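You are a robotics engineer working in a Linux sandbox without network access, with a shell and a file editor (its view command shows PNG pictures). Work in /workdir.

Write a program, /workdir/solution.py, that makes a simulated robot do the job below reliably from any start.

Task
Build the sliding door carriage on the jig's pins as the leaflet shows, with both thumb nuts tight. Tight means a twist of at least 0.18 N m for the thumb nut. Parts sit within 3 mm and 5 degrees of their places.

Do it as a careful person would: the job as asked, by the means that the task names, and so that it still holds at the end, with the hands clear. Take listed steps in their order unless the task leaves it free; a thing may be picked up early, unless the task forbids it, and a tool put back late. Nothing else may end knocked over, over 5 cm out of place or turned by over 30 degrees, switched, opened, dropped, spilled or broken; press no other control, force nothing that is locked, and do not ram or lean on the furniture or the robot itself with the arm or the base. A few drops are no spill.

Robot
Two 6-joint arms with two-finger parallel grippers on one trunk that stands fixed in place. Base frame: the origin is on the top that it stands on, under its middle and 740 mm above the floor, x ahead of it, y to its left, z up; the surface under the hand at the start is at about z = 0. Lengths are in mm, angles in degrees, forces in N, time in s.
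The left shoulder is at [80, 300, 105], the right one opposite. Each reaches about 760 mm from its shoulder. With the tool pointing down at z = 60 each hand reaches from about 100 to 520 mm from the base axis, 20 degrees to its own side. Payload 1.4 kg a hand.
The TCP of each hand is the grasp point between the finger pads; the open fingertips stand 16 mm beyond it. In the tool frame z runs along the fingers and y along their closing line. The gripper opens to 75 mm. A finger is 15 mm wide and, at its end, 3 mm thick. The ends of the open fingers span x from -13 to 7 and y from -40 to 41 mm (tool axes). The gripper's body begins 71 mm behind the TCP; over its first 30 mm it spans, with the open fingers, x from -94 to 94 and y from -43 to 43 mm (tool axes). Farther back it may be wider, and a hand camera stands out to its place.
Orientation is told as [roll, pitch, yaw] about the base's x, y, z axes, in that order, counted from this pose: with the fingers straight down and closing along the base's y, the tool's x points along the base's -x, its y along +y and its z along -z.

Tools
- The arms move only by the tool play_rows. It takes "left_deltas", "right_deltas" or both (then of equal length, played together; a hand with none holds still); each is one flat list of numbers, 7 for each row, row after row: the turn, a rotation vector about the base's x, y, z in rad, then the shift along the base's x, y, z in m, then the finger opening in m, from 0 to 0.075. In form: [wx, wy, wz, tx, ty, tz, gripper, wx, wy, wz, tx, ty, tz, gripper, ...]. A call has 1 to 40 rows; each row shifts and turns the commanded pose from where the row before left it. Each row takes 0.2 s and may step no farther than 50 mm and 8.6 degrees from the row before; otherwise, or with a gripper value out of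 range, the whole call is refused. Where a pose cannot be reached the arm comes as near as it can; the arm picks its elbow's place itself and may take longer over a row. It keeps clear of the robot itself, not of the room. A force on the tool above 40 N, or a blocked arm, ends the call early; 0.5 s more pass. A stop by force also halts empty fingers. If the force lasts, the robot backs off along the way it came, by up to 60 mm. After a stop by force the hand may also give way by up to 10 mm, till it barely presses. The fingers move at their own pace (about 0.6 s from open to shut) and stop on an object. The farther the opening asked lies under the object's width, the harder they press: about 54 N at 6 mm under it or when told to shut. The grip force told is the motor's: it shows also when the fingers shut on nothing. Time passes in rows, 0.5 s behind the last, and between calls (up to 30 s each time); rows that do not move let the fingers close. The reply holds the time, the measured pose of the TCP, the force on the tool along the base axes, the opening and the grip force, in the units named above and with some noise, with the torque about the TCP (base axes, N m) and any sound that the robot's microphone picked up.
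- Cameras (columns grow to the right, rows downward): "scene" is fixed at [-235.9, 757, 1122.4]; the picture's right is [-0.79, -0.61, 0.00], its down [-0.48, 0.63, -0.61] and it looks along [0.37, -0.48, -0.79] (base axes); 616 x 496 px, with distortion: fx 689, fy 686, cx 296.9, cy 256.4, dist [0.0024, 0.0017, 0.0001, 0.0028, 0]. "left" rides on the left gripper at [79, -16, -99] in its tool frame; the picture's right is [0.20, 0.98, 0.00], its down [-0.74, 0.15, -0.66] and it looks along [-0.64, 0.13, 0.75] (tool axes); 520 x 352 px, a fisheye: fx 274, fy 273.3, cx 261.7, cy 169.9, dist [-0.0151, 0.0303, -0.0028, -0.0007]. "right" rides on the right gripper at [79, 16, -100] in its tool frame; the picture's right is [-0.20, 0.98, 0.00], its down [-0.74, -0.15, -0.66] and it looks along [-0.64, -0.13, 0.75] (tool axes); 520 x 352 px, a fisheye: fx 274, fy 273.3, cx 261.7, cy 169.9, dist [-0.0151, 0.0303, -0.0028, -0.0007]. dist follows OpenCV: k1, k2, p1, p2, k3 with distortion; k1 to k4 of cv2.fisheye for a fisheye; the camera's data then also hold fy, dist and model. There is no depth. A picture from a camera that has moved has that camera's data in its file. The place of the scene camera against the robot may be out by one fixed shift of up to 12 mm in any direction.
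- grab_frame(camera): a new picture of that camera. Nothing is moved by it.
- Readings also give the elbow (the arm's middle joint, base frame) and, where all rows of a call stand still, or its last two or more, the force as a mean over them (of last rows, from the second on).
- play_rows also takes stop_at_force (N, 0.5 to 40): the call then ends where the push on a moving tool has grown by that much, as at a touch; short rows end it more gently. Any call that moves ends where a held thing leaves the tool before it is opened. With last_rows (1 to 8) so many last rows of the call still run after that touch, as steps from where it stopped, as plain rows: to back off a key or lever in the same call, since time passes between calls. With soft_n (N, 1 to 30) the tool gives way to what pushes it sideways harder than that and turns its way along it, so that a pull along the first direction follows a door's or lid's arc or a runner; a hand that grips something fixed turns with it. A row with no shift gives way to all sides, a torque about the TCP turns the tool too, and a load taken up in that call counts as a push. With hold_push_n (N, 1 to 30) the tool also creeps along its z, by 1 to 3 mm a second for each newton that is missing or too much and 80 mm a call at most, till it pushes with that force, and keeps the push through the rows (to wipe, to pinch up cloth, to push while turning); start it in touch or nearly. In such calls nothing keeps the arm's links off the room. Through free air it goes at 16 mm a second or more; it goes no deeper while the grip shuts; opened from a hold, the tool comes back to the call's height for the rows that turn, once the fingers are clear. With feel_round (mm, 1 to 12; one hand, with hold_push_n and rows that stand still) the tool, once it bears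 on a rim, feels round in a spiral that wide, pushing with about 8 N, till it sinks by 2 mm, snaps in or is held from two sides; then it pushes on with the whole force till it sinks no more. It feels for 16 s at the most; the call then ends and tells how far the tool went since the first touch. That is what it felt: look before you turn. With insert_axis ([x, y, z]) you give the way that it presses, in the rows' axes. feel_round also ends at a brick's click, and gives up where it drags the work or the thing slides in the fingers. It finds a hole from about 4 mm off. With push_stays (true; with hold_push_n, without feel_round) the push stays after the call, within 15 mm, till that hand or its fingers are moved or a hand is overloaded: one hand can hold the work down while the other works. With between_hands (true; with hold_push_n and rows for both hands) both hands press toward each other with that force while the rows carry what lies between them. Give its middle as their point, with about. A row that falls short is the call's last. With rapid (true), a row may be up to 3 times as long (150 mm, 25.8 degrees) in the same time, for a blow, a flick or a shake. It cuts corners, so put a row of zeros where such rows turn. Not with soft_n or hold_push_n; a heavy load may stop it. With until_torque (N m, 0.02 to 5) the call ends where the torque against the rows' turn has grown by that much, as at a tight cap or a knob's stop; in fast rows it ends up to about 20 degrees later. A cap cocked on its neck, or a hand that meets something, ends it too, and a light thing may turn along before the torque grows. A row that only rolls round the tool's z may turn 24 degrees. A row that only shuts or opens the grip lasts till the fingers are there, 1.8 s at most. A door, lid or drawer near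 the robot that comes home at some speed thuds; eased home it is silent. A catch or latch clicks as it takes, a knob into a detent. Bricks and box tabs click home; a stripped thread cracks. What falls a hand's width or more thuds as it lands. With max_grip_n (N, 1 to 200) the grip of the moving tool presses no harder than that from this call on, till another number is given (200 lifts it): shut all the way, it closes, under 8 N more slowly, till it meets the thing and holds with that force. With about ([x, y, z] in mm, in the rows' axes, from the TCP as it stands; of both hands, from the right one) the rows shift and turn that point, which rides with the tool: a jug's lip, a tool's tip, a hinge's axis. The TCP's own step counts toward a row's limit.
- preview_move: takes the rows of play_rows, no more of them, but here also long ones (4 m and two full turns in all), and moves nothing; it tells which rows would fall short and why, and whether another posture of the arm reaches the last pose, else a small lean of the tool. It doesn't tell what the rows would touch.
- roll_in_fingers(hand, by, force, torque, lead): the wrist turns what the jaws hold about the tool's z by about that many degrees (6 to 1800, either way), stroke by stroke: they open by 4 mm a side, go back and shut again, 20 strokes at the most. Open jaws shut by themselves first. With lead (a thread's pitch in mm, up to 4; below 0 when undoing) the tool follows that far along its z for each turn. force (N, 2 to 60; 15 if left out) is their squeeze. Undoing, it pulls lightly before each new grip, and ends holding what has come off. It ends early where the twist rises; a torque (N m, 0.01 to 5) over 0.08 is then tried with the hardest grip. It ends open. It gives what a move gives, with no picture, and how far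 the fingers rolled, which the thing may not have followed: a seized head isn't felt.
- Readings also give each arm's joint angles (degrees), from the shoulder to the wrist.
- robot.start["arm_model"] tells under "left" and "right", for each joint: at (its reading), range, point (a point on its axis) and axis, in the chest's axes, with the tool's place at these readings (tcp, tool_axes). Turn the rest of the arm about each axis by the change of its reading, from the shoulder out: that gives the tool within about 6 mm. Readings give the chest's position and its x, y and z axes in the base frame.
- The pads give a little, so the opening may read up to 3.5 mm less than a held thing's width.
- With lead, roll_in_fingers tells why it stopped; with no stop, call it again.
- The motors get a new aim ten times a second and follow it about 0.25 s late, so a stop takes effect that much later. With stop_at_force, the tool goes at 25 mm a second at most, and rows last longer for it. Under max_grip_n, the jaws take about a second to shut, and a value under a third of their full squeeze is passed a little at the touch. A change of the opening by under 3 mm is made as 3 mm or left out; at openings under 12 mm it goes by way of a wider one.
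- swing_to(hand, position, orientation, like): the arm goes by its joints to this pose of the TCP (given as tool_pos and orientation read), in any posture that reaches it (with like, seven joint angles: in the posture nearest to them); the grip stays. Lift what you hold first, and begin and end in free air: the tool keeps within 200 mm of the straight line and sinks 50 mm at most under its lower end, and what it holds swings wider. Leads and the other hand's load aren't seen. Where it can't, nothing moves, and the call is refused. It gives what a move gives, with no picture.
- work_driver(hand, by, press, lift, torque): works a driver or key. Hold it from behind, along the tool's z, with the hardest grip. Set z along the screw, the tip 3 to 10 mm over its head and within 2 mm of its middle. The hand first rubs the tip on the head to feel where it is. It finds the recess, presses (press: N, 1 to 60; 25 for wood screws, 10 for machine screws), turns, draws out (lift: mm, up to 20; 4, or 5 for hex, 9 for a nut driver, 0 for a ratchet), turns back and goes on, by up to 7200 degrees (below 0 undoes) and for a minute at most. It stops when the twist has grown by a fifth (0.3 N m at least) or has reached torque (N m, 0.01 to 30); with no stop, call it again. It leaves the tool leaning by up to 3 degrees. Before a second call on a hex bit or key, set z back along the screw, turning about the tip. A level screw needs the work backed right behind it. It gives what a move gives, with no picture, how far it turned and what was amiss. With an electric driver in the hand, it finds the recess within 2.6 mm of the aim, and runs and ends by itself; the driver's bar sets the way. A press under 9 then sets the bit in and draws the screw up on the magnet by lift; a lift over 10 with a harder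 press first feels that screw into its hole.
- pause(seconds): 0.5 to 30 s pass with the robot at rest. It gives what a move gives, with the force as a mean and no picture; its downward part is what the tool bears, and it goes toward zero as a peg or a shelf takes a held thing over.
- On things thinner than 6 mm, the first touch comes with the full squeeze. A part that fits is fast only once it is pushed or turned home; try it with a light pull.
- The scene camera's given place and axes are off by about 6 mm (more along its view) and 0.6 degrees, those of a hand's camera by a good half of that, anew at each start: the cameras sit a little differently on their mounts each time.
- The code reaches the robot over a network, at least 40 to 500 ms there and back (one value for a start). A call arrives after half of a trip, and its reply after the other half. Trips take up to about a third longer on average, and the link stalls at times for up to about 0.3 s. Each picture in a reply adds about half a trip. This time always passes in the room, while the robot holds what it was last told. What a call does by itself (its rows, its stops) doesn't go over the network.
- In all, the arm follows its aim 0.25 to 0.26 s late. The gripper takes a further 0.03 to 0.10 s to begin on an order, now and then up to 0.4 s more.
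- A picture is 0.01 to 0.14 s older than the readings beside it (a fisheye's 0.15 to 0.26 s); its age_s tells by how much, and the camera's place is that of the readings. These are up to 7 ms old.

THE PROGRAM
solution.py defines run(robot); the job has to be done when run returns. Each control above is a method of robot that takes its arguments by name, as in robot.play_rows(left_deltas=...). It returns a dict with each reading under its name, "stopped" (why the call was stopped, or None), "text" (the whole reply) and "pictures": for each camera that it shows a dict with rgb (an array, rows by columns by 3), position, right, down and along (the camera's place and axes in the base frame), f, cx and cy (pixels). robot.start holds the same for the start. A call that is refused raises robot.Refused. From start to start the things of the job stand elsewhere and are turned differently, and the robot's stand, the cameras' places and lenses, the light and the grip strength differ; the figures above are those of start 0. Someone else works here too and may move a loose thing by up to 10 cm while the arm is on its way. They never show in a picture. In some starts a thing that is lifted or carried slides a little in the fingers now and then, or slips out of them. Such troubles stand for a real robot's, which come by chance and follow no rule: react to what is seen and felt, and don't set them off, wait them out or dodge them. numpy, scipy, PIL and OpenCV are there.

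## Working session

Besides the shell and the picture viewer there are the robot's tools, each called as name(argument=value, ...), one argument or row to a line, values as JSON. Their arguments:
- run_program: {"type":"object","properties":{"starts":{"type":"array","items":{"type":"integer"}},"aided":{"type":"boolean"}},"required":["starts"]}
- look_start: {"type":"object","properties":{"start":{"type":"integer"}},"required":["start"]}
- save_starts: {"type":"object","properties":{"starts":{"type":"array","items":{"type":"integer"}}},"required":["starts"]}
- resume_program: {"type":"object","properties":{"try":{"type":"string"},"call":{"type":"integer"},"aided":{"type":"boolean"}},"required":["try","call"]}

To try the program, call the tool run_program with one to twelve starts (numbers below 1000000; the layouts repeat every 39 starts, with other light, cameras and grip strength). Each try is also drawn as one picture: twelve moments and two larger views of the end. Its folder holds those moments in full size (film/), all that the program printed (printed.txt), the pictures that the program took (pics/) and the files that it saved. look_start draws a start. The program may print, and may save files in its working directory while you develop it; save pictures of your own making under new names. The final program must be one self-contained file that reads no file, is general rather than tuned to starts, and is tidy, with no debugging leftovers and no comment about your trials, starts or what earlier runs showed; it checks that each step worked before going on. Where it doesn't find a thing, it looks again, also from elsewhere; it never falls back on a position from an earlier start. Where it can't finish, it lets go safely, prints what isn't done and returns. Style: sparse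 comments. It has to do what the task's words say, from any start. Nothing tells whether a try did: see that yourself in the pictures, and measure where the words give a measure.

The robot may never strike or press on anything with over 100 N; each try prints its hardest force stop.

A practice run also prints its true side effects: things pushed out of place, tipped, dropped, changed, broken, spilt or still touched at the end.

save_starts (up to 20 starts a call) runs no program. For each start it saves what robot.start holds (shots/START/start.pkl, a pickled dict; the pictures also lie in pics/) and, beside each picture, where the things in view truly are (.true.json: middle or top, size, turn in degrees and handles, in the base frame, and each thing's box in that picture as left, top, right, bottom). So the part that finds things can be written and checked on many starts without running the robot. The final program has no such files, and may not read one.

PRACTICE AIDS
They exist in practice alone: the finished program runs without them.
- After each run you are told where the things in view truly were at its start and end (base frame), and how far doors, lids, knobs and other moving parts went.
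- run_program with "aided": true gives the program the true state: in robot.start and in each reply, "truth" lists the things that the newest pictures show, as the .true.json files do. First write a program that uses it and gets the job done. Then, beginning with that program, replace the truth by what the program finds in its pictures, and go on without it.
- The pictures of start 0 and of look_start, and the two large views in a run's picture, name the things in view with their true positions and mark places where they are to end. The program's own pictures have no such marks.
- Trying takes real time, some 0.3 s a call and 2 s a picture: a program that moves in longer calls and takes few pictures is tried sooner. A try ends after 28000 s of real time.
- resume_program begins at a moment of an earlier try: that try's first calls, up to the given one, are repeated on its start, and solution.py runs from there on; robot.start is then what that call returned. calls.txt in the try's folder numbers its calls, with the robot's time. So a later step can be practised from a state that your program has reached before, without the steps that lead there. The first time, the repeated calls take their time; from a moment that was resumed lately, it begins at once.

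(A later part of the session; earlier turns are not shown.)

```bash
cd /workdir && ls && wc -l src/*.py && cat src/a_*.py src/b_*.py src/c_*.py
```

```text
__pycache__
a.txt
b.txt
build.sh
d0.pkl
d1.pkl
d2.pkl
e1.py
e2.py
e3.py
e4.py
e5.py
ed.py
ex3.py
exlib.py
exp
idx.pkl
jigs.pkl
lg.sh
lib.py
mont.py
mount4.pkl
o1.txt
o2.txt
o3.txt
old
pics
runs
shots
smp_bush.pkl
smp_nut.pkl
smp_wheel.pkl
solution.py
src
start0
stats.pkl
t1.py
t10.py
t11.py
t12.py
t13.py
t14.py
t15.py
t16.py
t17.py
t18.py
t19.py
t2.py
t20.py
t21.py
t22.py
t23.py
t24.py
t25.py
t26.py
t27.py
t28.py
t29.py
t3.py
t30.py
t31.py
t32.py
t33.py
t4.py
t5.py
t6.py
t7.py
t8.py
t9.py
tools.py
tr.py
v
z.py
  140 src/a_geom.py
  159 src/b_shapes.py
   70 src/c_chain.py
  177 src/d_picture.py
  203 src/e_belief.py
   53 src/f_hand.py
  179 src/g_arm.py
  382 src/h_world.py
  152 src/i_motion.py
  171 src/j_plan.py
  314 src/k_job.py
 2000 total
"""Builds the sliding door carriage on its jig, guided by the cameras.

Lengths are in mm and angles in rad. A twist is (rotation vector, shift).
"""
from collections import namedtuple
from contextlib import suppress
from functools import cached_property

import cv2
import numpy as np
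from scipy.spatial import cKDTree
from scipy.spatial.distance import cdist
from scipy.spatial.transform import Rotation

EX, EY, EZ = np.eye(3)
DOWN = np.diag([-1.0, 1.0, -1.0, 1.0])
norm = np.linalg.norm
rad, deg = np.radians, np.degrees
rng = np.random.default_rng(0)


class Trouble(Exception):
    """A step that went wrong and may be tried again."""


# ---------------------------------------------------------------- geometry

def pose(R=np.eye(3), t=(0, 0, 0)):
    R, t = np.asarray(R, float), np.asarray(t, float)
    T = np.zeros(np.broadcast_shapes(R.shape[:-2], t.shape[:-1]) + (4, 4))
    T[..., :3, :3], T[..., :3, 3], T[..., 3, 3] = R, t, 1
    return T


def rot(v):
    v = np.asarray(v, float)
    if v.ndim == 1:
        return cv2.Rodrigues(v)[0]
    return Rotation.from_rotvec(v.reshape(-1, 3)).as_matrix().reshape(v.shape + (3,))


def turn(axis, angle):
    return pose(rot(np.multiply.outer(angle, axis)))


def shift(x=0.0, y=0.0, z=0.0):
    return pose(t=np.stack(np.broadcast_arrays(x, y, z), -1))


def flat(x, y, yaw=0.0, z=0.0):
    return shift(x, y, z) @ turn(EZ, yaw)


def inv(T):
    R = np.swapaxes(T[..., :3, :3], -1, -2)
    return pose(R, -(R @ T[..., :3, 3:])[..., 0])


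def apply(T, P):
    """Points (n, 3) under one pose or a stack of poses."""
    t = T[..., :3, 3] if T.ndim == 2 else T[..., None, :3, 3]
    return np.asarray(P, float) @ np.swapaxes(T[..., :3, :3], -1, -2) + t


def nudge(v):
    v = np.asarray(v, float)
    return pose(rot(v[..., :3]), v[..., 3:])


def twist(T):
    turns = Rotation.from_matrix(T[..., :3, :3].reshape(-1, 3, 3)).as_rotvec()
    return np.concatenate([turns.reshape(T.shape[:-2] + (3,)), T[..., :3, 3]], -1)


def difference(A, B):
    """The turn and shift from pose A to pose B, in the room's axes."""
    R = B[..., :3, :3] @ np.swapaxes(A[..., :3, :3], -1, -2)
    return twist(pose(R, B[..., :3, 3] - A[..., :3, 3]))


def between(A, B, part):
    return A @ nudge(np.multiply.outer(part, twist(inv(A) @ B)))


def adjoint(T):
    R = T[:3, :3]
    return np.block([[R, np.zeros((3, 3))], [np.cross(T[:3, 3], R.T).T, R]])


def spread(tilt, yaw, across, up):
    """Variances of a twist, from deviations in degrees and mm."""
    return np.r_[rad([tilt, tilt, yaw]), across, across, up] ** 2


def heading(T):
    return np.arctan2(T[..., 1, 0], T[..., 0, 0])


def lean(T):
    return np.arccos(np.clip(np.abs(T[..., 2, 2]), 0, 1))


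def wrap(a, period=2 * np.pi):
    return (a + period / 2) % period - period / 2


def unit(v):
    return v / (norm(v, axis=-1, keepdims=True) + 1e-12)


def orthonormal(R):
    u, _, vt = np.linalg.svd(np.asarray(R, float))
    return u @ vt


def grid(*axes):
    return np.stack(np.meshgrid(*axes, indexing="ij"), -1).reshape(-1, len(axes))


def span(a, b, step):
    return np.linspace(a, b, int(np.ceil(abs(b - a) / step)) + 1)


def ramp(x, zero, one):
    return np.clip((x - zero) / (one - zero), 0, 1)


def thin(rows, most):
    return rows[::1 + len(rows) // most]


def piecewise(function, rows):
    return np.concatenate([function(part) for part in np.array_split(rows, 1 + len(rows) // 2000)])


def densify(points, step):
    return np.vstack([points[:1]] + [np.linspace(a, b, int(np.abs(b - a).max() / step) + 2)[1:]
                                     for a, b in zip(points, points[1:])])


# ---------------------------------------------------------------- shapes

class Shape:
    """Boxes (x0, x1, y0, y1, z0, z1) and upright cylinders (x, y, r, z0, z1), by colour.

    Slots (x0, x1, y0, y1, z) and bores (x, y, r, z) are the rims of its holes; `rounded`
    boxes stand in for pieces without sharp edges.
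    """

    def __init__(self, solids, slots=(), bores=(), rounded=None, step=2.0):
        sharp = [s for group in solids.values() for s in group]
        solids = {**solids, **(rounded or {})}
        every = [s for group in solids.values() for s in group]
        self.boxes = np.array([s for s in every if len(s) == 6], float).reshape(-1, 3, 2)
        self.cylinders = np.array([s for s in every if len(s) == 5], float).reshape(-1, 5)
        self.step = step
        self._sample_edges(sharp, slots, bores)
        self.skin = np.vstack([self._fill(s, max(2 * step, 4), 0) for s in every])
        self.skin = self.skin[self.distance(self.skin) > -0.1]
        self.centre = (self.skin.min(0) + self.skin.max(0)) / 2
        self.radius = norm(self.skin - self.centre, axis=1).max()
        self.height = self.skin[:, 2].max()
        self.patches = {}
        for colour, group in solids.items():
            P = np.vstack([self._fill(s, 1.6 * step, 1.5) for s in group])
            P = P[self.distance(P + 2 * EZ) > 0]
            for x0, x1, y0, y1, _ in slots:
                P = P[(np.abs(P[:, 0]) > (x1 - x0) / 2 + 1) | (np.abs(P[:, 1]) > (y1 - y0) / 2 + 1)]
            for x, y, r, _ in bores:
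                P = P[norm(P[:, :2] - (x, y), axis=1) > r + 0.5]
            self.patches[colour] = P[::1 + len(P) // 150]

    @staticmethod
    def _fill(s, step, inset):
        if len(s) == 6:
            return grid(span(s[0] + inset, s[1] - inset, step),
                        span(s[2] + inset, s[3] - inset, step), span(s[4], s[5], step))
        x, y, r, z0, z1 = s
        return np.vstack([grid([0], span(z0, z1, step))[:, [0, 0, 1]] +
                          (x + q * np.cos(a), y + q * np.sin(a), 0)
                          for q in span(0, r - inset, step)
                          for a in span(0, 2 * np.pi, step / max(q, 0.1))[1:]])

    def _sample_edges(self, solids, slots, bores):
        rows = []

        def line(p, q, a, b):
            length = norm(q - p)
            for t in span(1.5, length - 1.5, self.step) if length > 4 else [length / 2]:
                rows.append([p + (q - p) * t / length, (q - p) / length, a, b])

        def ring(x, y, r, z, up, out):
            for a in span(0, 2 * np.pi, min(self.step / r, 0.4))[1:]:
                e = np.array([np.cos(a), np.sin(a), 0])
                rows.append([e * r + (x, y, z), np.cross(EZ, e), EZ * up, e * out])

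        for s in solids:
            if len(s) == 5:
                ring(*s[:3], s[4], 1, 1)
                ring(*s[:4], -1, 1)
                continue
            for k, si, sj in grid([0, 1, 2], [0, 1], [0, 1]):
                (e, ei, ej), b = np.roll(np.eye(3), -k, 0), np.roll(np.reshape(s, (3, 2)), -k, 0)
                p = ei * b[1, si] + ej * b[2, sj]
                line(p + e * b[0, 0], p + e * b[0, 1], ei * (2 * si - 1), ej * (2 * sj - 1))
        outer = len(rows)
        for x0, x1, y0, y1, z in slots:
            c = np.array([[x0, y0, 0], [x1, y0, 0], [x1, y1, 0], [x0, y1, 0]], float)
            for k in range(4):
                line(c[k - 1] + z * EZ, c[k] + z * EZ, EZ, 0 * EZ)
                line(c[k - 1], c[k], -EZ, 0 * EZ)
        for x, y, r, z in bores:
            ring(x, y, r, z, 1, 0)
            ring(x, y, r, 0, -1, 0)
        P, T, A, B = np.swapaxes(np.array(rows), 0, 1)
        sides = np.array([a * A + b * B for a, b in grid([1, -1], [1, -1])])
        free = np.array([self.distance(P + 0.1 * s) > 0 for s in sides])
        keep = (free.sum(0) % 2 == 1) | (np.arange(len(P)) >= outer)
        out = unit((sides * free[..., None]).sum(0))
        self.edges = np.stack([P, T, out], 1)[keep]

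    def distance(self, P):
        """Signed distance of points from the solid."""
        d = np.full(P.shape[:-1], np.inf)
        gaps = [np.abs(P - b.mean(1)) - np.ptp(b, axis=1) / 2 for b in self.boxes]
        gaps += [np.stack([np.hypot(P[..., 0] - x, P[..., 1] - y) - r,
                           np.abs(P[..., 2] - (z0 + z1) / 2) - (z1 - z0) / 2], -1)
                 for x, y, r, z0, z1 in self.cylinders]
        for g in gaps:
            d = np.minimum(d, norm(np.maximum(g, 0), axis=-1) + np.minimum(g.max(-1), 0))
        return d

    def hides(self, P, eye):
        """Which points lie behind the solid, seen from eye."""
        D = eye - P
        D = np.where(np.abs(D) < 1e-9, 1e-9, D)
        hit = np.zeros(len(P), bool)
        for b in self.boxes:
            t0, t1 = (b[:, 0] - P) / D, (b[:, 1] - P) / D
            hit |= np.minimum(t0, t1).max(1).clip(0) < np.maximum(t0, t1).min(1).clip(None, 1)
        for x, y, r, z0, z1 in self.cylinders:
            o = P[:, :2] - (x, y)
            a, b = (D[:, :2] ** 2).sum(1), (o * D[:, :2]).sum(1)
            w = np.sqrt(np.maximum(b * b - a * ((o * o).sum(1) - r * r), 0))
            t0, t1 = (z0 - P[:, 2]) / D[:, 2], (z1 - P[:, 2]) / D[:, 2]
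            hit |= (np.maximum((-b - w) / a, np.minimum(t0, t1)).clip(0) <
                    np.minimum((-b + w) / a, np.maximum(t0, t1)).clip(None, 1))
        return hit

    def outline(self, eye):
        """Point, tangent and outward direction of the edges that face eye."""
        rows = [self.edges]
        for x, y, r, z0, z1 in self.cylinders[self.cylinders[:, 2] < 20]:
            d = eye[:2] - (x, y)
            for side in (-1, 1):
                a = np.arctan2(d[1], d[0]) + side * np.arccos(min(1, r / norm(d)))
                e = np.array([np.cos(a), np.sin(a), 0])
                rows += [[[e * r + (x, y, z), EZ, e]] for z in span(z0, z1, self.step)[1:-1]]
        E = np.vstack(rows)
        return E[~self.hides(E[:, 0] + 0.15 * E[:, 2], eye)]


def box(x, y, z0, z1, at=(0, 0)):
    return at[0] - x, at[0] + x, at[1] - y, at[1] + y, z0, z1


BOTH = (-1, 1)
STUD, TAB, PIN = 43.0, 77.0, 60.0
SHAPES = {
    "jig": Shape({"plywood": [(-125, 125, -60, 65.5, 0, 18)],
                  "beech": [(-125, 125, 43.4, 65.5, 18, 30)]
                  + [(s * PIN, 27.8, 3, 18, 32) for s in BOTH]},
                 bores=[(s * 113.5, y, 3.4, 18) for s in BOTH for y in (-48, 30.4)], step=3.5),
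    "frame": Shape({"steel": [box(85, 26, 0, 8), box(4.5, 7.8, 8, 19.7)]
                    + [box(12, 12, 0, 5, (s * PIN, 38)) for s in BOTH]
                    + [box(2.5, 7.8, 8, 19.7, (s * TAB, 0)) for s in BOTH]
                    + [(s * STUD, 0, 4, 8, 43.2) for s in BOTH]},
                   bores=[(s * PIN, 39.1, 4.7, 5) for s in BOTH], step=2.5),
    "bush": Shape({"brass": [(0, 0, 10.8, 0, 3), (0, 0, 7, 3, 18.8)]}, bores=[(0, 0, 4.6, 18.8)], step=1.5),
    "wheel": Shape({"white": [(0, 0, 22, 2, 14.9), (0, 0, 10, 0, 2)]}, bores=[(0, 0, 7.6, 14.9)]),
    "block": Shape({"red": [box(13, 18, 0, 18), (-8, 8, -36, -18, 0, 11)]},
                   slots=[(-5.55, 5.55, -8.6, 8.6, 18)]),
    "wiper": Shape({"orange": [(-12, 9, -17, 17, 0, 18)], "felt": [(-22, -12, -20, 20, 2, 16)]},
                   slots=[(-3.55, 3.55, -8.55, 8.55, 18)]),
    "buffer": Shape({"blue": [(-9, 12, -17, 17, 0, 18)]}, slots=[(-3.55, 3.55, -8.55, 8.55, 18)],
                    rounded={"black": [(12, 26, -8, 8, 1, 17)]}),
    "bar": Shape({"aluminium": [box(85, 14, 0, 5), box(18, 3.8, 5, 17)]},
                 bores=[(s * STUD, 0, 4.7, 5) for s in BOTH], step=2.5),
    "nut": Shape({"black": [(0, 0, 13.9, 4.6, 16.1), (0, 0, 8.8, 0, 4.6)]}, bores=[(0, 0, 4.55, 16.1)], step=1.5),
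    "rests": Shape({"beech": [box(6, 50, 0, 10.2, (-301 + s * 51.5, -80.3)) for s in BOTH]
                    + [box(6, 25, 0, 10.2, (300.7 + s * 61.3, -100.3)) for s in BOTH]
                    + [box(45.5, 5, 0, 6, (-301, -80.6)), box(55.3, 5, 0, 6, (300.7, -100.8))]}, step=4),
    "leaflet": Shape({"paper": [(-210, 210, 0, 302, -1.5, 0)]},
                     rounded={"stand": [(-205, 205, 0, 270, -150, -3)]}, step=10),
}
ROUND = ("bush", "wheel", "nut")
TWO_FACED = ("wiper", "buffer")


# ---------------------------------------------------------------- kinematics

class Chain:
    """An arm's six joints: a swing, three parallel pitches, a side tilt and a roll."""

    def __init__(self, model, chest):
        real = [i for i, (lo, hi) in enumerate(model["range"]) if hi > lo]
        self.zero, self.limits = rad(model["at"])[real], rad(model["range"])[real]
        self.points = np.array(model["point"], float)[real] + chest
        self.axes = unit(np.array(model["axis"], float)[real])
        self.home = pose(orthonormal(np.transpose(model["tool_axes"])), model["tcp"] + chest)
        self.base = self.points[0] * (1, 1, 0)
        normal, tilt, roll = self.axes[3:]
        self.wrist = self.points[4] + tilt * ((self.points[5] - self.points[4]) @ tilt)
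        self.radial = np.cross(normal, EZ)
        self.basis = orthonormal(np.transpose([tilt, normal, np.cross(tilt, normal)]))
        local = self.basis.T @ roll
        self.roll_sign = np.sign(local[2])
        self.tilt_zero = np.arctan(-local[1] / local[2])
        plane = np.vstack([self.points[1:4], self.wrist]) - self.base
        self.plane = plane[:, 2] + 1j * (plane @ self.radial)
        upper, fore = np.diff(self.plane[:3])
        self.straight = self.zero[2] - np.angle(fore / upper)

    def links(self, q):
        """How each link has moved from the model's posture."""
        R = rot((np.asarray(q) - self.zero)[..., None] * self.axes)
        T = pose(R, self.points - (R @ self.points[..., None])[..., 0])
        for i in range(1, 6):
            T[..., i, :, :] = T[..., i - 1, :, :] @ T[..., i, :, :]
        return T

    def tool(self, q):
        return self.links(q)[..., 5, :, :] @ self.home

    def jacobian(self, q):
        T = self.links(q)
        axes = (T[:, :3, :3] @ self.axes[..., None])[..., 0]
        return np.hstack([axes, np.cross(apply(T, self.points[:, None])[:, 0], axes)]).T

    def solve(self, T):
        """Joint angles for tool poses; the arm is stretched out toward those beyond its reach."""
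        M = T.reshape(-1, 4, 4) @ inv(self.home)
        w = apply(M, self.wrist[None])[:, 0] - self.base
        out = np.hypot(w[:, 0], w[:, 1])
        aside = np.arcsin(np.clip((self.wrist - self.base) @ self.axes[3] / out, -1, 1))
        swing = wrap(np.arctan2(w[:, 1], w[:, 0]) - aside - np.arctan2(*self.radial[1::-1]))
        R = rot(np.outer(-swing, EZ)) @ M[:, :3, :3]
        R = self.basis.T @ R @ self.basis @ rot(EX * self.tilt_zero)
        pitch = np.arctan2(R[:, 0, 2], R[:, 2, 2])
        tilt = np.arcsin(np.clip(-R[:, 1, 2], -1, 1)) - self.tilt_zero
        roll = np.arctan2(R[:, 1, 0], R[:, 1, 1]) * self.roll_sign
        shoulder, elbow, knuckle, wrist = self.plane
        upper, fore = elbow - shoulder, knuckle - elbow
        reach = w[:, 2] + 1j * out * np.cos(aside) - (wrist - knuckle) * np.exp(1j * pitch) - shoulder
        cos = (np.abs(reach) ** 2 - abs(upper) ** 2 - abs(fore) ** 2) / (2 * abs(upper * fore))
        bend = np.arccos(np.clip(cos, -1, 1))
        flex = bend - np.angle(fore / upper)
        lift = np.angle(reach / (upper + fore * np.exp(1j * flex)))
        q = self.zero + np.stack([swing * self.axes[0, 2], lift, flex,
                                  wrap(pitch - lift - flex), tilt, roll], 1)
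        q[:, 0] = wrap(q[:, 0] - self.limits[0].mean()) + self.limits[0].mean()
        return q.reshape(T.shape[:-2] + (6,))

    def room(self, q):
        """By how many degrees the joints stay inside their limits and short of full stretch."""
        room = np.minimum(q - self.limits[:, 0], self.limits[:, 1] - q).min(-1)
        return deg(np.minimum(room, (q[..., 2] - self.straight) / 3 - rad(2)))
```

```bash
cd /workdir && cat src/g_*.py src/i_*.py
```

```text
# ---------------------------------------------------------------- arms

PLAY = spread(0.12, 0.15, 0.5, 0.5)


def beads(a, b, radius, count):
    return np.c_[np.linspace(a, b, count), np.full(count, radius)]


POLE = np.vstack([beads((0, 0, 10), (0, 0, 70), 50, 3), beads((-4, 0, 90), (-169, 0, 545), 30, 18),
                  beads((-140, 0, 620), (-130, 0, 680), 90, 2)])
HAND = np.vstack([beads((-55, -12, -92), (-55, 12, -92), 40, 2), beads((-10, -22, -88), (-10, 22, -88), 25, 3),
                  beads((10, 0, -110), (62, 0, -112), 14, 4), [(82, 0, -104, 27), (-44, 0, -135, 42)]])


def balls(P, radii=0.0):
    return np.concatenate([P, np.broadcast_to(np.reshape(radii, (-1, 1)), P.shape[:-1] + (1,))], -1)


def finger_balls(T, opening):
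    return balls(apply(T, np.concatenate(fingers(FINGER, opening), -2)))


def lowest(B):
    return (B[..., 2] - B[..., 3]).min(-1)


class Arm:
    """One arm: where it truly is, and how to move it there."""

    def __init__(self, robot, belief, name):
        start = robot.start
        self.robot, self.name, self.side = robot, name, 1 if name == "left" else -1
        self.chain = chain = Chain(start["arm_model"][name], np.array(start["chest position"]))
        self.joints = Joints(belief, Link(belief, None, shift(*chain.base), spread(0.3, 0.3, 13, 10)), chain)
        self.flange = Link(belief, self.joints, np.eye(4), spread(0.3, 0.3, 1.5, 1.5))
        self.tool = Link(belief, self.flange, np.eye(4), PLAY)
        p = chain.points
        self.bulk = [(0, beads(chain.base + 30 * EZ, p[1], 55, 3)), (1, beads(p[1], p[2], 45, 7)),
                     (2, beads(p[2], p[2] + 40 * EZ, 62, 2)), (2, beads(p[2] + 40 * EZ, p[3], 45, 7)),
                     (3, beads(p[3], chain.wrist, 55, 3)), (4, beads(chain.wrist, p[5], 45, 2))]
        self.held, self.held_width, self.opening, self.reading = None, 0.0, 75.0, np.eye(4)
        self.read(start)
        self.aim = self.reading
        self.lens = Picture(start["pictures"][name])
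        mount = calibrate_mount(self.lens, inv(self.reading) @ self.lens.T, self.width)
        hide_fingers(self.lens, mount, 0)
        self.camera = Link(belief, self.tool, mount, np.zeros(6))
        _, J, S = belief.relate(None, self.tool)
        belief.update(J, S, np.zeros(6), np.diag([0, 0, 0, 1, 1, 1]) / 6 ** 2)

    def read(self, reply):
        R = Rotation.from_euler("xyz", reply[self.name + "_orientation"], degrees=True).as_matrix()
        T = pose(R, reply[self.name + "_tool_pos"]) @ DOWN
        moved = twist(inv(self.reading) @ T)
        way = norm(moved[3:]) + 200 * norm(moved[:3])
        keep = np.exp(-max(way - 0.7, 0) / 60) * (0.8 if way > 1.2 else 1)
        self.tool.T = between(np.eye(4), self.tool.T, keep)
        self.tool.belief.fade(self.tool.slot, keep, (1 - keep ** 2) * PLAY)
        self.reading, self.joints.read = T, self.chain.solve(T)
        self.width, self.clock = reply[self.name + "_gripper_width"], reply["time"]
        self.force = np.array(reply[self.name + "_ft_force"])
        self.torque = np.array(reply[self.name + "_torque"])

    def pose(self):
        return self.tool.pose()

    def solve(self, T):
        """The joint readings that truly put the tool at T."""
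        T = inv(self.joints.ground()) @ T @ inv(self.flange.T @ self.tool.T)
        return self.chain.solve(T) - self.joints.offsets

    def room(self, q):
        return np.minimum(self.chain.room(q), self.chain.room(q + self.joints.offsets) + 2)

    def place(self, q):
        """The tool's true pose at these joint readings."""
        return (self.joints.ground() @ self.chain.tool(q + self.joints.offsets)
                @ self.flange.T @ self.tool.T)

    def spheres(self, q):
        """The arm's bulk as rows of x, y, z and radius."""
        links = self.joints.ground() @ self.chain.links(q + self.joints.offsets)
        parts = [(links[..., i, :, :], b) for i, b in self.bulk] + [(self.place(q), HAND)]
        return np.concatenate([balls(apply(T, b[:, :3]), b[:, 3]) for T, b in parts], -2)

    def hand(self, q):
        """The same for the hand alone, with its fingers and what they hold."""
        T = self.place(q)
        parts = [balls(apply(T, HAND[:, :3]), HAND[:, 3]), finger_balls(T, self.width)[..., ::3, :]]
        if self.held:
            parts.append(balls(apply(T @ self.held.T, thin(self.held.shape.skin, 150))))
        return np.concatenate(parts, -2)

    def posture(self, swing, out, up, tilt=0.0, yaw=0.0):
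        """Joint readings for a tool that far out and up, leaning outward by tilt."""
        return self.solve(shift(*self.chain.base) @ turn(EZ, swing) @ shift(out, 0, up)
                          @ turn(EY, -rad(tilt)) @ turn(EZ, rad(yaw)) @ DOWN)

    def bearing(self, p):
        d = p[..., :2] - self.chain.base[:2]
        return np.arctan2(d[..., 1], d[..., 0]), norm(d, axis=-1)

    def strain(self, T, rise):
        """How awkward the tool poses are, with a straight way up from them; inf out of reach."""
        q = self.solve(T)
        room = np.minimum(self.room(q), self.room(self.solve(shift(z=rise) @ T)))
        return np.where(room > 1.5, ramp(room, 9, 1.5) + 0.07 * q[..., 5] ** 2, np.inf)

    def rows(self, poses):
        path = np.concatenate([[self.aim], poses])
        steps = difference(path[:-1], path[1:]) / (1, 1, 1, 1000, 1000, 1000)
        return np.c_[steps, np.full(len(steps), self.opening / 1000)]

    def allows(self, path):
        """Whether the robot would follow these postures."""
        rows = self.rows(self.chain.tool(thin(path[::-1], 20)[::-1]))
        return "short" not in self.robot.preview_move(**{self.name + "_deltas": rows.ravel().tolist()})["text"]

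    def play(self, poses, **options):
        """Sends the aim through poses; gives why it was stopped, if it was."""
        rows = self.rows(poses)
        for first in range(0, len(rows), 40):
            deltas = {self.name + "_deltas": rows[first:first + 40].ravel().tolist()}
            reply = self.robot.play_rows(**deltas, **options)
            self.read(reply)
            if reply["stopped"] or "out of reach" in reply["text"]:
                self.aim = self.reading
                return reply["stopped"] or "out of reach"
        self.aim = poses[-1]

    def move(self, poses):
        if reason := self.play(poses):
            raise Trouble(f"the {self.name} arm was stopped: {reason}")

    def glide(self, postures, pace=1.0):
        """Follows postures from the present one, starting and ending gently."""
        q = densify(np.vstack([self.chain.solve(self.aim), postures]), 0.03)
        T = self.chain.tool(q)
        steps = difference(T[:-1], T[1:])
        way = np.r_[0, np.cumsum(np.maximum(norm(steps[:, :3], axis=1) / 0.14, norm(steps[:, 3:], axis=1) / 45))]
        t = np.linspace(0, 1, int(1.5 * way[-1] / pace) + 4)[1:]
        at = np.r_[t * t * (3 - 2 * t), 1] * way[-1]
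        self.move(self.chain.tool(np.transpose([np.interp(at, way, joint) for joint in q.T])))
        self.aim = between(self.aim, self.reading, 0.4)

    def toward(self, T, stride=8.0):
        """Aims that move the tool by as much as it is away from T; a slight turn is left out."""
        way = difference(self.reading, self.chain.tool(self.solve(T)))
        way[:3] *= norm(way[:3]) > rad(0.9)
        count = int(max(norm(way[:3]) / 0.05, norm(way[3:]) / stride)) + 1
        steps = np.outer(np.arange(1, count + 1) / count, way)
        return pose(rot(steps[:, :3]) @ self.aim[:3, :3], self.aim[:3, 3] + steps[:, 3:])

    def descend(self, T, tolerance):
        """Closes in on T from above, in ever shorter steps; gives False if something bears the hand up."""
        for _ in range(12):
            miss = difference(self.pose(), T)
            height, aside = -miss[5], norm(miss[3:5])
            if height < 0.7 and aside < tolerance and norm(miss[:3]) < rad(1.5):
                break
            if self.reading[2, 3] - self.aim[2, 3] > (10 if self.force[2] > 6 else 20):
                return height < 2
            rest = 0 if height < 4 else min(height, max(0.25 * height, 2 * aside))
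            self.move(self.toward(shift(z=min(height, 0) + rest) @ T))
        return True

    def wiggle(self, radius):
        angles = span(0, 2 * np.pi, 0.8)
        self.move([*shift(radius * np.cos(angles), radius * np.sin(angles)) @ self.aim, self.aim])

    def grip(self, opening):
        self.opening = opening
        self.move([self.aim] * 2)

    def holds(self):
        return self.held is not None and self.width > self.held_width - 3.5


# ---------------------------------------------------------------- getting about

CRUISE = 80.0
TUCKED = [(200, 145, 0, 0), (170, 145, 0, 90), (170, 145, 0, -90), (280, 260, 45, 0)]
VANTAGES = [(170, 145, 0, 0), (340, 160, 15, 0), (450, 150, 30, 0), (430, 100, 8, 0), (560, 105, 35, 0)] + [
    (out, up, tilt, side * yaw) for side in BOTH
    for out, up, tilt, yaw in ((190, 145, 0, 70), (330, 125, 0, 95), (420, 100, 3, 95), (500, 110, 22, 80))]


def apart(A, B):
    """For each set of balls in A, the least gap to the balls B."""
    gaps = cdist(A[..., :3].reshape(-1, 3), B[:, :3]) - B[:, 3]
    return (gaps.min(1).reshape(A.shape[:-1]) - A[..., 3]).min(-1)


class Motion(World):
    def __init__(self, robot):
        super().__init__(robot)
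        self.parked = set()

    def other(self, arm):
        return self.arms[arm is self.arms[0]]

    def self_gap(self, arm, q, other=True):
        """The least gap to the pole, the arm's own root and, if asked, the other arm."""
        spheres, hand = arm.spheres(q), arm.hand(q)
        moving = np.concatenate([spheres[:, 3:-len(HAND)], hand], 1)
        own = [apart(h, s[:10]) for h, s in zip(hand, spheres)]
        gaps = np.minimum(own, apart(moving, POLE) - 10)
        if other:
            o = self.other(arm)
            gaps = np.minimum(gaps, apart(moving, np.vstack([o.spheres(o.joints.read), o.hand(o.joints.read)])) - 25)
        return gaps

    def ladder(self, arm, T, top=CRUISE):
        """Postures from T straight up to a height, leaning outward where the reach needs it."""
        axis = unit(np.cross(T[:3, 3] - arm.chain.base, EZ))
        rungs, tilts = [arm.solve(T)], rad(span(0, 45, 3))
        while (missing := top - lowest(arm.hand(rungs[-1]))) > 0.5 and len(rungs) < 12:
            T = shift(z=min(missing, 15)) @ T
            q = arm.solve(pose(rot(np.outer(tilts, axis)) @ T[:3, :3], T[:3, 3]))
            first = (arm.room(q) > 1.5).argmax()
            rungs.append(q[first])
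            tilts = tilts[first:]
        return np.array(rungs)

    def is_clear(self, arm, postures):
        """Whether the way through these postures is no tighter than is safe, or than its ends."""
        path = densify(postures, 0.04)
        hand = arm.hand(path)
        own = self.self_gap(arm, path)
        things = self.gap(np.concatenate([arm.spheres(path)[:, 3:], hand], 1), [arm.held])
        for gaps, safe in ((things, 18), (own, 12), (lowest(hand), CRUISE - 12), (arm.room(path), 1)):
            ends = np.minimum(gaps[0] + np.arange(len(path)) / 2, gaps[-1] + np.arange(len(path))[::-1] / 2)
            if (gaps < np.minimum(safe, ends - 3)).any():
                return False
        return things[-1] > 3 and own[-1] > 0 and (own.min() > 55 or arm.allows(path))

    def route(self, arm, down):
        """A clear way from where the arm is to the top of a ladder and down it, or None."""
        near = norm(difference(arm.pose(), arm.place(down[-1]))[3:5]) < 40
        if near and self.is_clear(arm, np.array([arm.joints.read, down[-1]])):
            return down[-1:]
        up = self.ladder(arm, arm.pose())
        swings = [arm.bearing(arm.place(q)[:3, 3])[0] for q in (up[-1], down[0])]
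        detours = [[]]
        for tuck in TUCKED:
            a, b = (arm.posture(swing, *tuck) for swing in swings)
            detours += [[a], [b], [a, b]]
        for via in detours:
            if self.is_clear(arm, np.array([up[-1], *via, down[0]])):
                return np.vstack([up[1:], *via, down])

    def travel(self, arm, T, opening=None):
        """Takes the tool to T by way of the cruising height."""
        self.park(self.other(arm))
        self.parked.discard(arm)
        way = self.route(arm, self.ladder(arm, T)[::-1])
        if way is None:
            raise Trouble(f"no clear way for the {arm.name} arm")
        if opening is not None:
            arm.opening = opening
        arm.glide(way, 0.7 if arm.held else 1.0)

    def rise(self, arm, top=CRUISE):
        rungs = self.ladder(arm, arm.pose(), top)[1:]
        if len(rungs):
            arm.glide(rungs, 0.4)

    def park(self, arm):
        """Draws an arm in and swings it out of the other's way."""
        if arm not in self.parked:
            ways = (self.route(arm, arm.posture(arm.side * rad(swing), *tuck)[None])
                    for swing in (70, 40, 10, -20) for tuck in TUCKED[:2])
            way = next((w for w in ways if w is not None), None)
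            if way is not None:
                arm.glide(way)
            self.parked.add(arm)

    def survey(self):
        """Finds the leaflet and the jig, learns the arms' errors from the jig and looks for the parts."""
        self.look(data=self.robot.start["pictures"]["scene"])
        for arm in self.arms:
            arm.opening = 0.0
            arm.glide([arm.posture(arm.bearing(arm.pose()[:3, 3])[0], *TUCKED[0])])
        for arm in [None, *self.arms]:
            if not self.every("leaflet"):
                self.look(arm)
        for arm in self.arms:
            self.park(arm)
        self.look()
        if not self.search(["jig"], 20):
            raise Trouble("the jig is not to be seen")
        for arm in sorted(self.arms, key=lambda a: a in self.parked):
            self.calibrate(arm)
        self.search(PARTS, 14)

    def calibrate(self, arm):
        for back, up, tilt, yaw in ((70, 140, 12, 0), (20, 115, 15, 50), (20, 115, 15, -50)):
            swing, out = arm.bearing(self.every("jig")[0].pose()[:3, 3])
            q = arm.posture(swing, min(out, 500) - back, up, tilt + 10 * ramp(out, 420, 480), yaw)
            with suppress(Trouble):
                self.travel(arm, arm.place(q))
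                self.look(arm)

    def search(self, kinds, most):
        """Looks where the table has been seen least, until all of these kinds are found."""
        if not any(map(self.missing, kinds)):
            return True
        self.look()
        views = [(arm, arm.posture(swing, *vantage)) for arm in self.arms
                 for swing in rad(span(-140, 140, 20)) for vantage in VANTAGES]
        views = [(arm, q) for arm, q in views if arm.room(q) > 2]
        sharp = np.array([self.coverage(arm.lens, arm.place(q) @ arm.camera.T) for arm, q in views])
        while most and any(map(self.missing, kinds)):
            effort = [1 + np.abs(q - arm.joints.read).max() / 4 + 0.5 * (arm in self.parked) for arm, q in views]
            gain = sharp @ self.unseen / effort
            if gain.max() == 0:
                break
            arm, q = views[best := gain.argmax()]
            with suppress(Trouble):
                if self.gap(arm.spheres(q)) > 25 and self.self_gap(arm, q[None], False) > 10:
                    self.travel(arm, arm.place(q), 0.0)
                    self.look(arm)
                    self.unseen *= 1 - 0.3 * sharp[best]
                    most -= 1
                    if most % 5 == 0:
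                        self.look()
            sharp[best] = 0
        return not any(map(self.missing, kinds))
```

```bash
cd /workdir && cat src/j_*.py
```

```text
# ---------------------------------------------------------------- choosing grasps

# Closing direction (0 is along y), middle, width, fingertip height and dislike, in the part's frame.
GRIPS = {
    "frame": [(0, 0, 0, 52, 2.5, 0)],
    "bush": [(0, 0, 0, 14, 6.5, 0)],
    "wheel": [(0, 0, 0, 44, 2, 0)],
    "block": [(90, 0, 0, 26, 7, 0), (0, 0, -9, 54, 3, 0.3)],
    "wiper": [(0, 0.5, 0, 34, 7, 0), (0, 4, 0, 34, 8, 0.2), (90, -6.5, 0, 31, 6, 0.5), (0, -17, 0, 40, 4, 3)],
    "buffer": [(0, 1.5, 0, 34, 6, 0), (90, 8.5, 0, 35, 4, 0.5)],
    "bar": [(0, 0, 0, 7.6, 7, 0), (90, 0, 0, 36, 7, 0.5)],
    "nut": [(0, 0, 0, 28, 3, 0)],
}
TILTS = rad([-24, -12, 0, 8, 16, 23, 29, 35, 40, 45])
FINGER_GAPS = np.array([[8.0], [5], [3], [2]])
# How high above its seat a part first meets its peg, and where it is free of all around it.
HEIGHTS = {"frame": (14, 24), "bush": (36, 43), "wheel": (16, 40), "block": (12, 25), "wiper": (12, 25),
           "buffer": (12, 25), "bar": (17, 25), "nut": (6, 14)}

THREAD_START, THREAD_END, PITCH = 38.0, 31.0, 1.25
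NOTCH = 0.12


def upright(kind, T):
    """The cosine of a part's tilt; some parts are the same either way up."""
    return abs(T[2, 2]) if kind in TWO_FACED else T[2, 2]


def symmetries(kind):
    return turn(EZ, span(0, 2 * np.pi, 0.27 if kind in ROUND else np.pi if kind == "bar" else 7)[1:])


def grasps(kind):
    """Tool poses in the part's frame, with their widths and costs."""
    flips = [0] if kind in ROUND + ("bar",) else [0, 180]
    rows = [(flat(x, y, rad(angle + flip), tip + 6 * abs(np.sin(tilt))) @ turn(EY, -tilt) @ DOWN @ shift(1, 0, -16),
             width, dislike + (tilt / 0.5) ** 2 * (8 if kind == "nut" else 1 + (tilt < 0)))
            for angle, x, y, width, tip, dislike in GRIPS[kind] for flip in flips for tilt in TILTS]
    G, widths, costs = (np.array(column) for column in zip(*rows))
    return G, widths, costs + 3 * (SHAPES[kind].distance(finger_balls(G, widths + 2)[..., :3]).min(1) < 0)


def round_grasps(kind):
    """Tool poses all round the middle of a part, with their widths."""
    shape, rows = SHAPES[kind], []
    for angle, x, y, width, tip, _ in GRIPS[kind]:
        for flip, tilt, depth in grid([0, 180], span(-180, 170, 10), [4, 1]):
            G = flat(x, y, rad(angle + flip), (tip + shape.height) / 2) @ turn(EY, rad(tilt)) @ DOWN @ shift(1, 0, depth - 16)
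            if shape.distance(finger_balls(G, width)[:, :3]).min() > -1:
                rows += [(S @ G, width) for S in symmetries(kind)]
    return [np.array(column) for column in zip(*rows)]


def mistrust(arm, thing, G):
    """A cost for grasps that are like those that have failed."""
    return sum(1.5 * ramp(norm(twist(inv(failed) @ G) * [30, 30, 30, 1, 1, 1], axis=-1), 30, 0)
               for a, failed in thing.failures if a is arm)


Choice = namedtuple("Choice", "cost arm thing grasp width opening seat")
Seat = namedtuple("Seat", "parent T")


def where(seat):
    return seat.parent.pose() @ seat.T if seat.parent else seat.T


class Planner(Motion):
    def rate(self, arm, T, widths, rise, skip=()):
        """The cost of having the tool at each pose around a part, and the best opening there."""
        cost, opening = arm.strain(T, rise), np.zeros(T.shape[:-2])
        ok = np.isfinite(cost)
        if ok.any():
            T, q = T[ok], arm.solve(T[ok])
            trials = np.minimum(np.broadcast_to(widths, ok.shape)[ok] + 2 * FINGER_GAPS, 75)
            gaps = np.minimum([self.gap(finger_balls(shift(z=3) @ T, o), skip) for o in trials], FINGER_GAPS)
            opening[ok] = trials[gaps.argmax(0), np.arange(len(T))]
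            spheres = arm.spheres(q)[:, 3:]
            bulk = np.min([self.gap(spheres, skip), lowest(spheres), self.self_gap(arm, q, False)], 0)
            tips = finger_balls(T, opening[ok])
            free = (self.gap(tips, skip) > 0.7) & (lowest(tips) > 0) & (gaps.max(0) > 1) & (bulk > 3)
            cost[ok] += np.where(free, 2 * ramp(gaps.max(0), 5, 1) ** 2 + 1.5 * ramp(bulk, 20, 3) ** 2
                                 + 6 * T[:, 2, 1] ** 2, np.inf)
        return cost, opening

    def screened(self, arm, T, thing):
        """From which tool poses the jig hides a thing from the hand's camera."""
        jig = self.every("jig")[0]
        eyes = (inv(jig.pose()) @ T @ arm.camera.T)[..., :3, 3]
        P = np.broadcast_to(apply(inv(jig.pose()) @ thing.pose(), thing.shape.centre), eyes.shape)
        return jig.shape.hides(P.reshape(-1, 3), eyes.reshape(-1, 3)).reshape(T.shape[:-2])

    def choices(self, kind, seats):
        """Ways to take a loose part to one of the seats, or to a better place on the table; best first."""
        (G, widths, costs), turns = grasps(kind), symmetries(kind)
        things = self.loose(kind)
        turned, picks, choices = turns[:, None] @ G, [], []
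        for arm in self.arms:
            for thing in things:
                cost, opening = self.rate(arm, thing.pose() @ turned, widths, 12)
                cost += 0.15 * norm(arm.solve(thing.pose() @ turned) - arm.joints.read, axis=-1) ** 0.5
                cost += 0.6 * self.screened(arm, thing.pose() @ turned, thing) + 1.5 * (not thing.sure)
                picks.append((arm, thing, cost + costs + mistrust(arm, thing, turned), opening))
        placing = {arm: np.array([self.rate(arm, where(seat) @ turned, widths, HEIGHTS[kind][1], things)[0].min(0)
                                  for seat in seats]) for arm in self.arms}

        def offer(targets, costs_there):
            for arm, thing, cost, opening in picks:
                there = costs_there[arm]
                for g in np.flatnonzero(np.isfinite(cost.min(0) + there.min(0))):
                    s, k = cost[:, g].argmin(), there[:, g].argmin()
                    choices.append(Choice(cost[s, g] + there[k, g], arm, thing, turned[s, g],
                                          widths[g], opening[s, g], targets[k]))

        offer(seats, placing)
        if things and min([c.cost for c in choices], default=np.inf) > 2:
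            spots, cramp = self.spots(kind, things if len(things) == 1 else [])
            reach = {arm: arm.strain(spots[:, None, None] @ turned, 30).min(1) for arm in self.arms}
            onward = np.min([(reach[arm] + costs + placing[arm].min(0)).min(1) for arm in self.arms], 0)
            extra = 1 + cramp + np.minimum(onward, 12)
            offer([Seat(None, T) for T in spots], {arm: reach[arm] + extra[:, None] for arm in self.arms})
        choices += [c for thing in things if thing.pose()[2, 2] < 0.75 for c in self.rightings(thing)]
        return sorted(choices, key=lambda c: c.cost - 10 * (c.thing.fallen and c.thing.sure))

    def rightings(self, thing):
        """Ways to take a part that has tipped over, and to set it down so that it falls back toward its foot."""
        G, widths = round_grasps(thing.kind)
        level = np.abs((thing.pose() @ G)[:, 2, 1]) < 0.3
        G, widths = G[level], widths[level]
        spots = self.spots(thing.kind, most=12)[0][:, :2, 3]
        yaws, tilts = turn(EZ, span(0, 2 * np.pi, 0.5)[1:]), turn(EY, -rad([-32, -22, 0, 22, 32, 40]))
        P = (shift(*spots.T, 20)[:, None] @ yaws).reshape(-1, 1, 4, 4) @ tilts @ DOWN
        for arm in self.arms:
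            cost, opening = self.rate(arm, thing.pose() @ G, widths, 12)
            cost += mistrust(arm, thing, G)
            there = self.rate(arm, P, 30, 15)[0] if np.isfinite(cost).any() else np.zeros(P.shape[:2])
            for g, k in grid(np.flatnonzero(np.isfinite(cost)), np.flatnonzero(np.isfinite(there.min(0)))):
                T = P[there[:, k].argmin(), k] @ inv(G[g])
                left, now = np.arccos(np.clip([upright(thing.kind, T), upright(thing.kind, thing.pose())], -1, 1))
                if left < now + 0.2:
                    seat = Seat(None, shift(z=-apply(T, thing.shape.skin)[:, 2].min()) @ T)
                    yield Choice(cost[g] + there[:, k].min() + 2 + 12 * max(left - (now - rad(80)).clip(0.2), 0) ** 2,
                                 arm, thing, G[g], widths[g], opening[g], seat)

    def strokes(self, nut):
        """The arm and the tool poses, clockwise in the nut's frame, of the longest stroke that turns it."""
        G, widths, costs = grasps("nut")
        T = turn(EZ, -span(0, 4 * np.pi, NOTCH))[:, None] @ shift(z=5) @ G
        options = []
        for arm in self.arms:
            free = np.all([np.isfinite(self.rate(arm, shift(z=z) @ nut.pose() @ T, widths, 15, [nut])[0])
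                           for z in (0, THREAD_END - nut.T[2, 3])], 0)
            for g, column in enumerate(free.T):
                ends = np.flatnonzero(np.diff(np.r_[False, column, False])).reshape(-1, 2)
                options += [((b - a) / (1 + 0.3 * costs[g]) * (1.2 - 0.2 * (arm in self.parked)), arm, T[a + 1:b - 1, g])
                            for a, b in ends if b - a > 6]
        if not options:
            raise Trouble("no arm can turn it")
        return max(options, key=lambda o: o[0])[1:]

    def spots(self, kind, skip=(), most=None):
        """Free places on the table where a part can be set down to be gripped anew, and how cramped they are."""
        yaws = [0.0] if kind in ROUND else span(0, np.pi * (1 if kind == "bar" else 2), 0.53)[1:]
        T = flat(*grid(span(150, 490, 28), span(-480, 480, 28), yaws).T)
        out = np.min([arm.bearing(T[:, :3, 3])[1] for arm in self.arms], 0)
        T = T[(out > 215) & (out < 460)]
        B = balls(apply(T, thin(SHAPES[kind].skin, 40)), 8)
        gaps = np.minimum(self.gap(B, skip), apart(B, POLE) - 60)
        order = np.argsort((np.abs(T[:, 1, 3]) + 150) * rng.random(len(T)) / ramp(gaps, 8, 30).clip(1e-4) ** 2)
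        order = order[:most or (70 if kind in ROUND else 300)]
        return T[order], 3 * ramp(gaps[order], 30, 8) ** 2 + 100 * (gaps[order] < 8)
```

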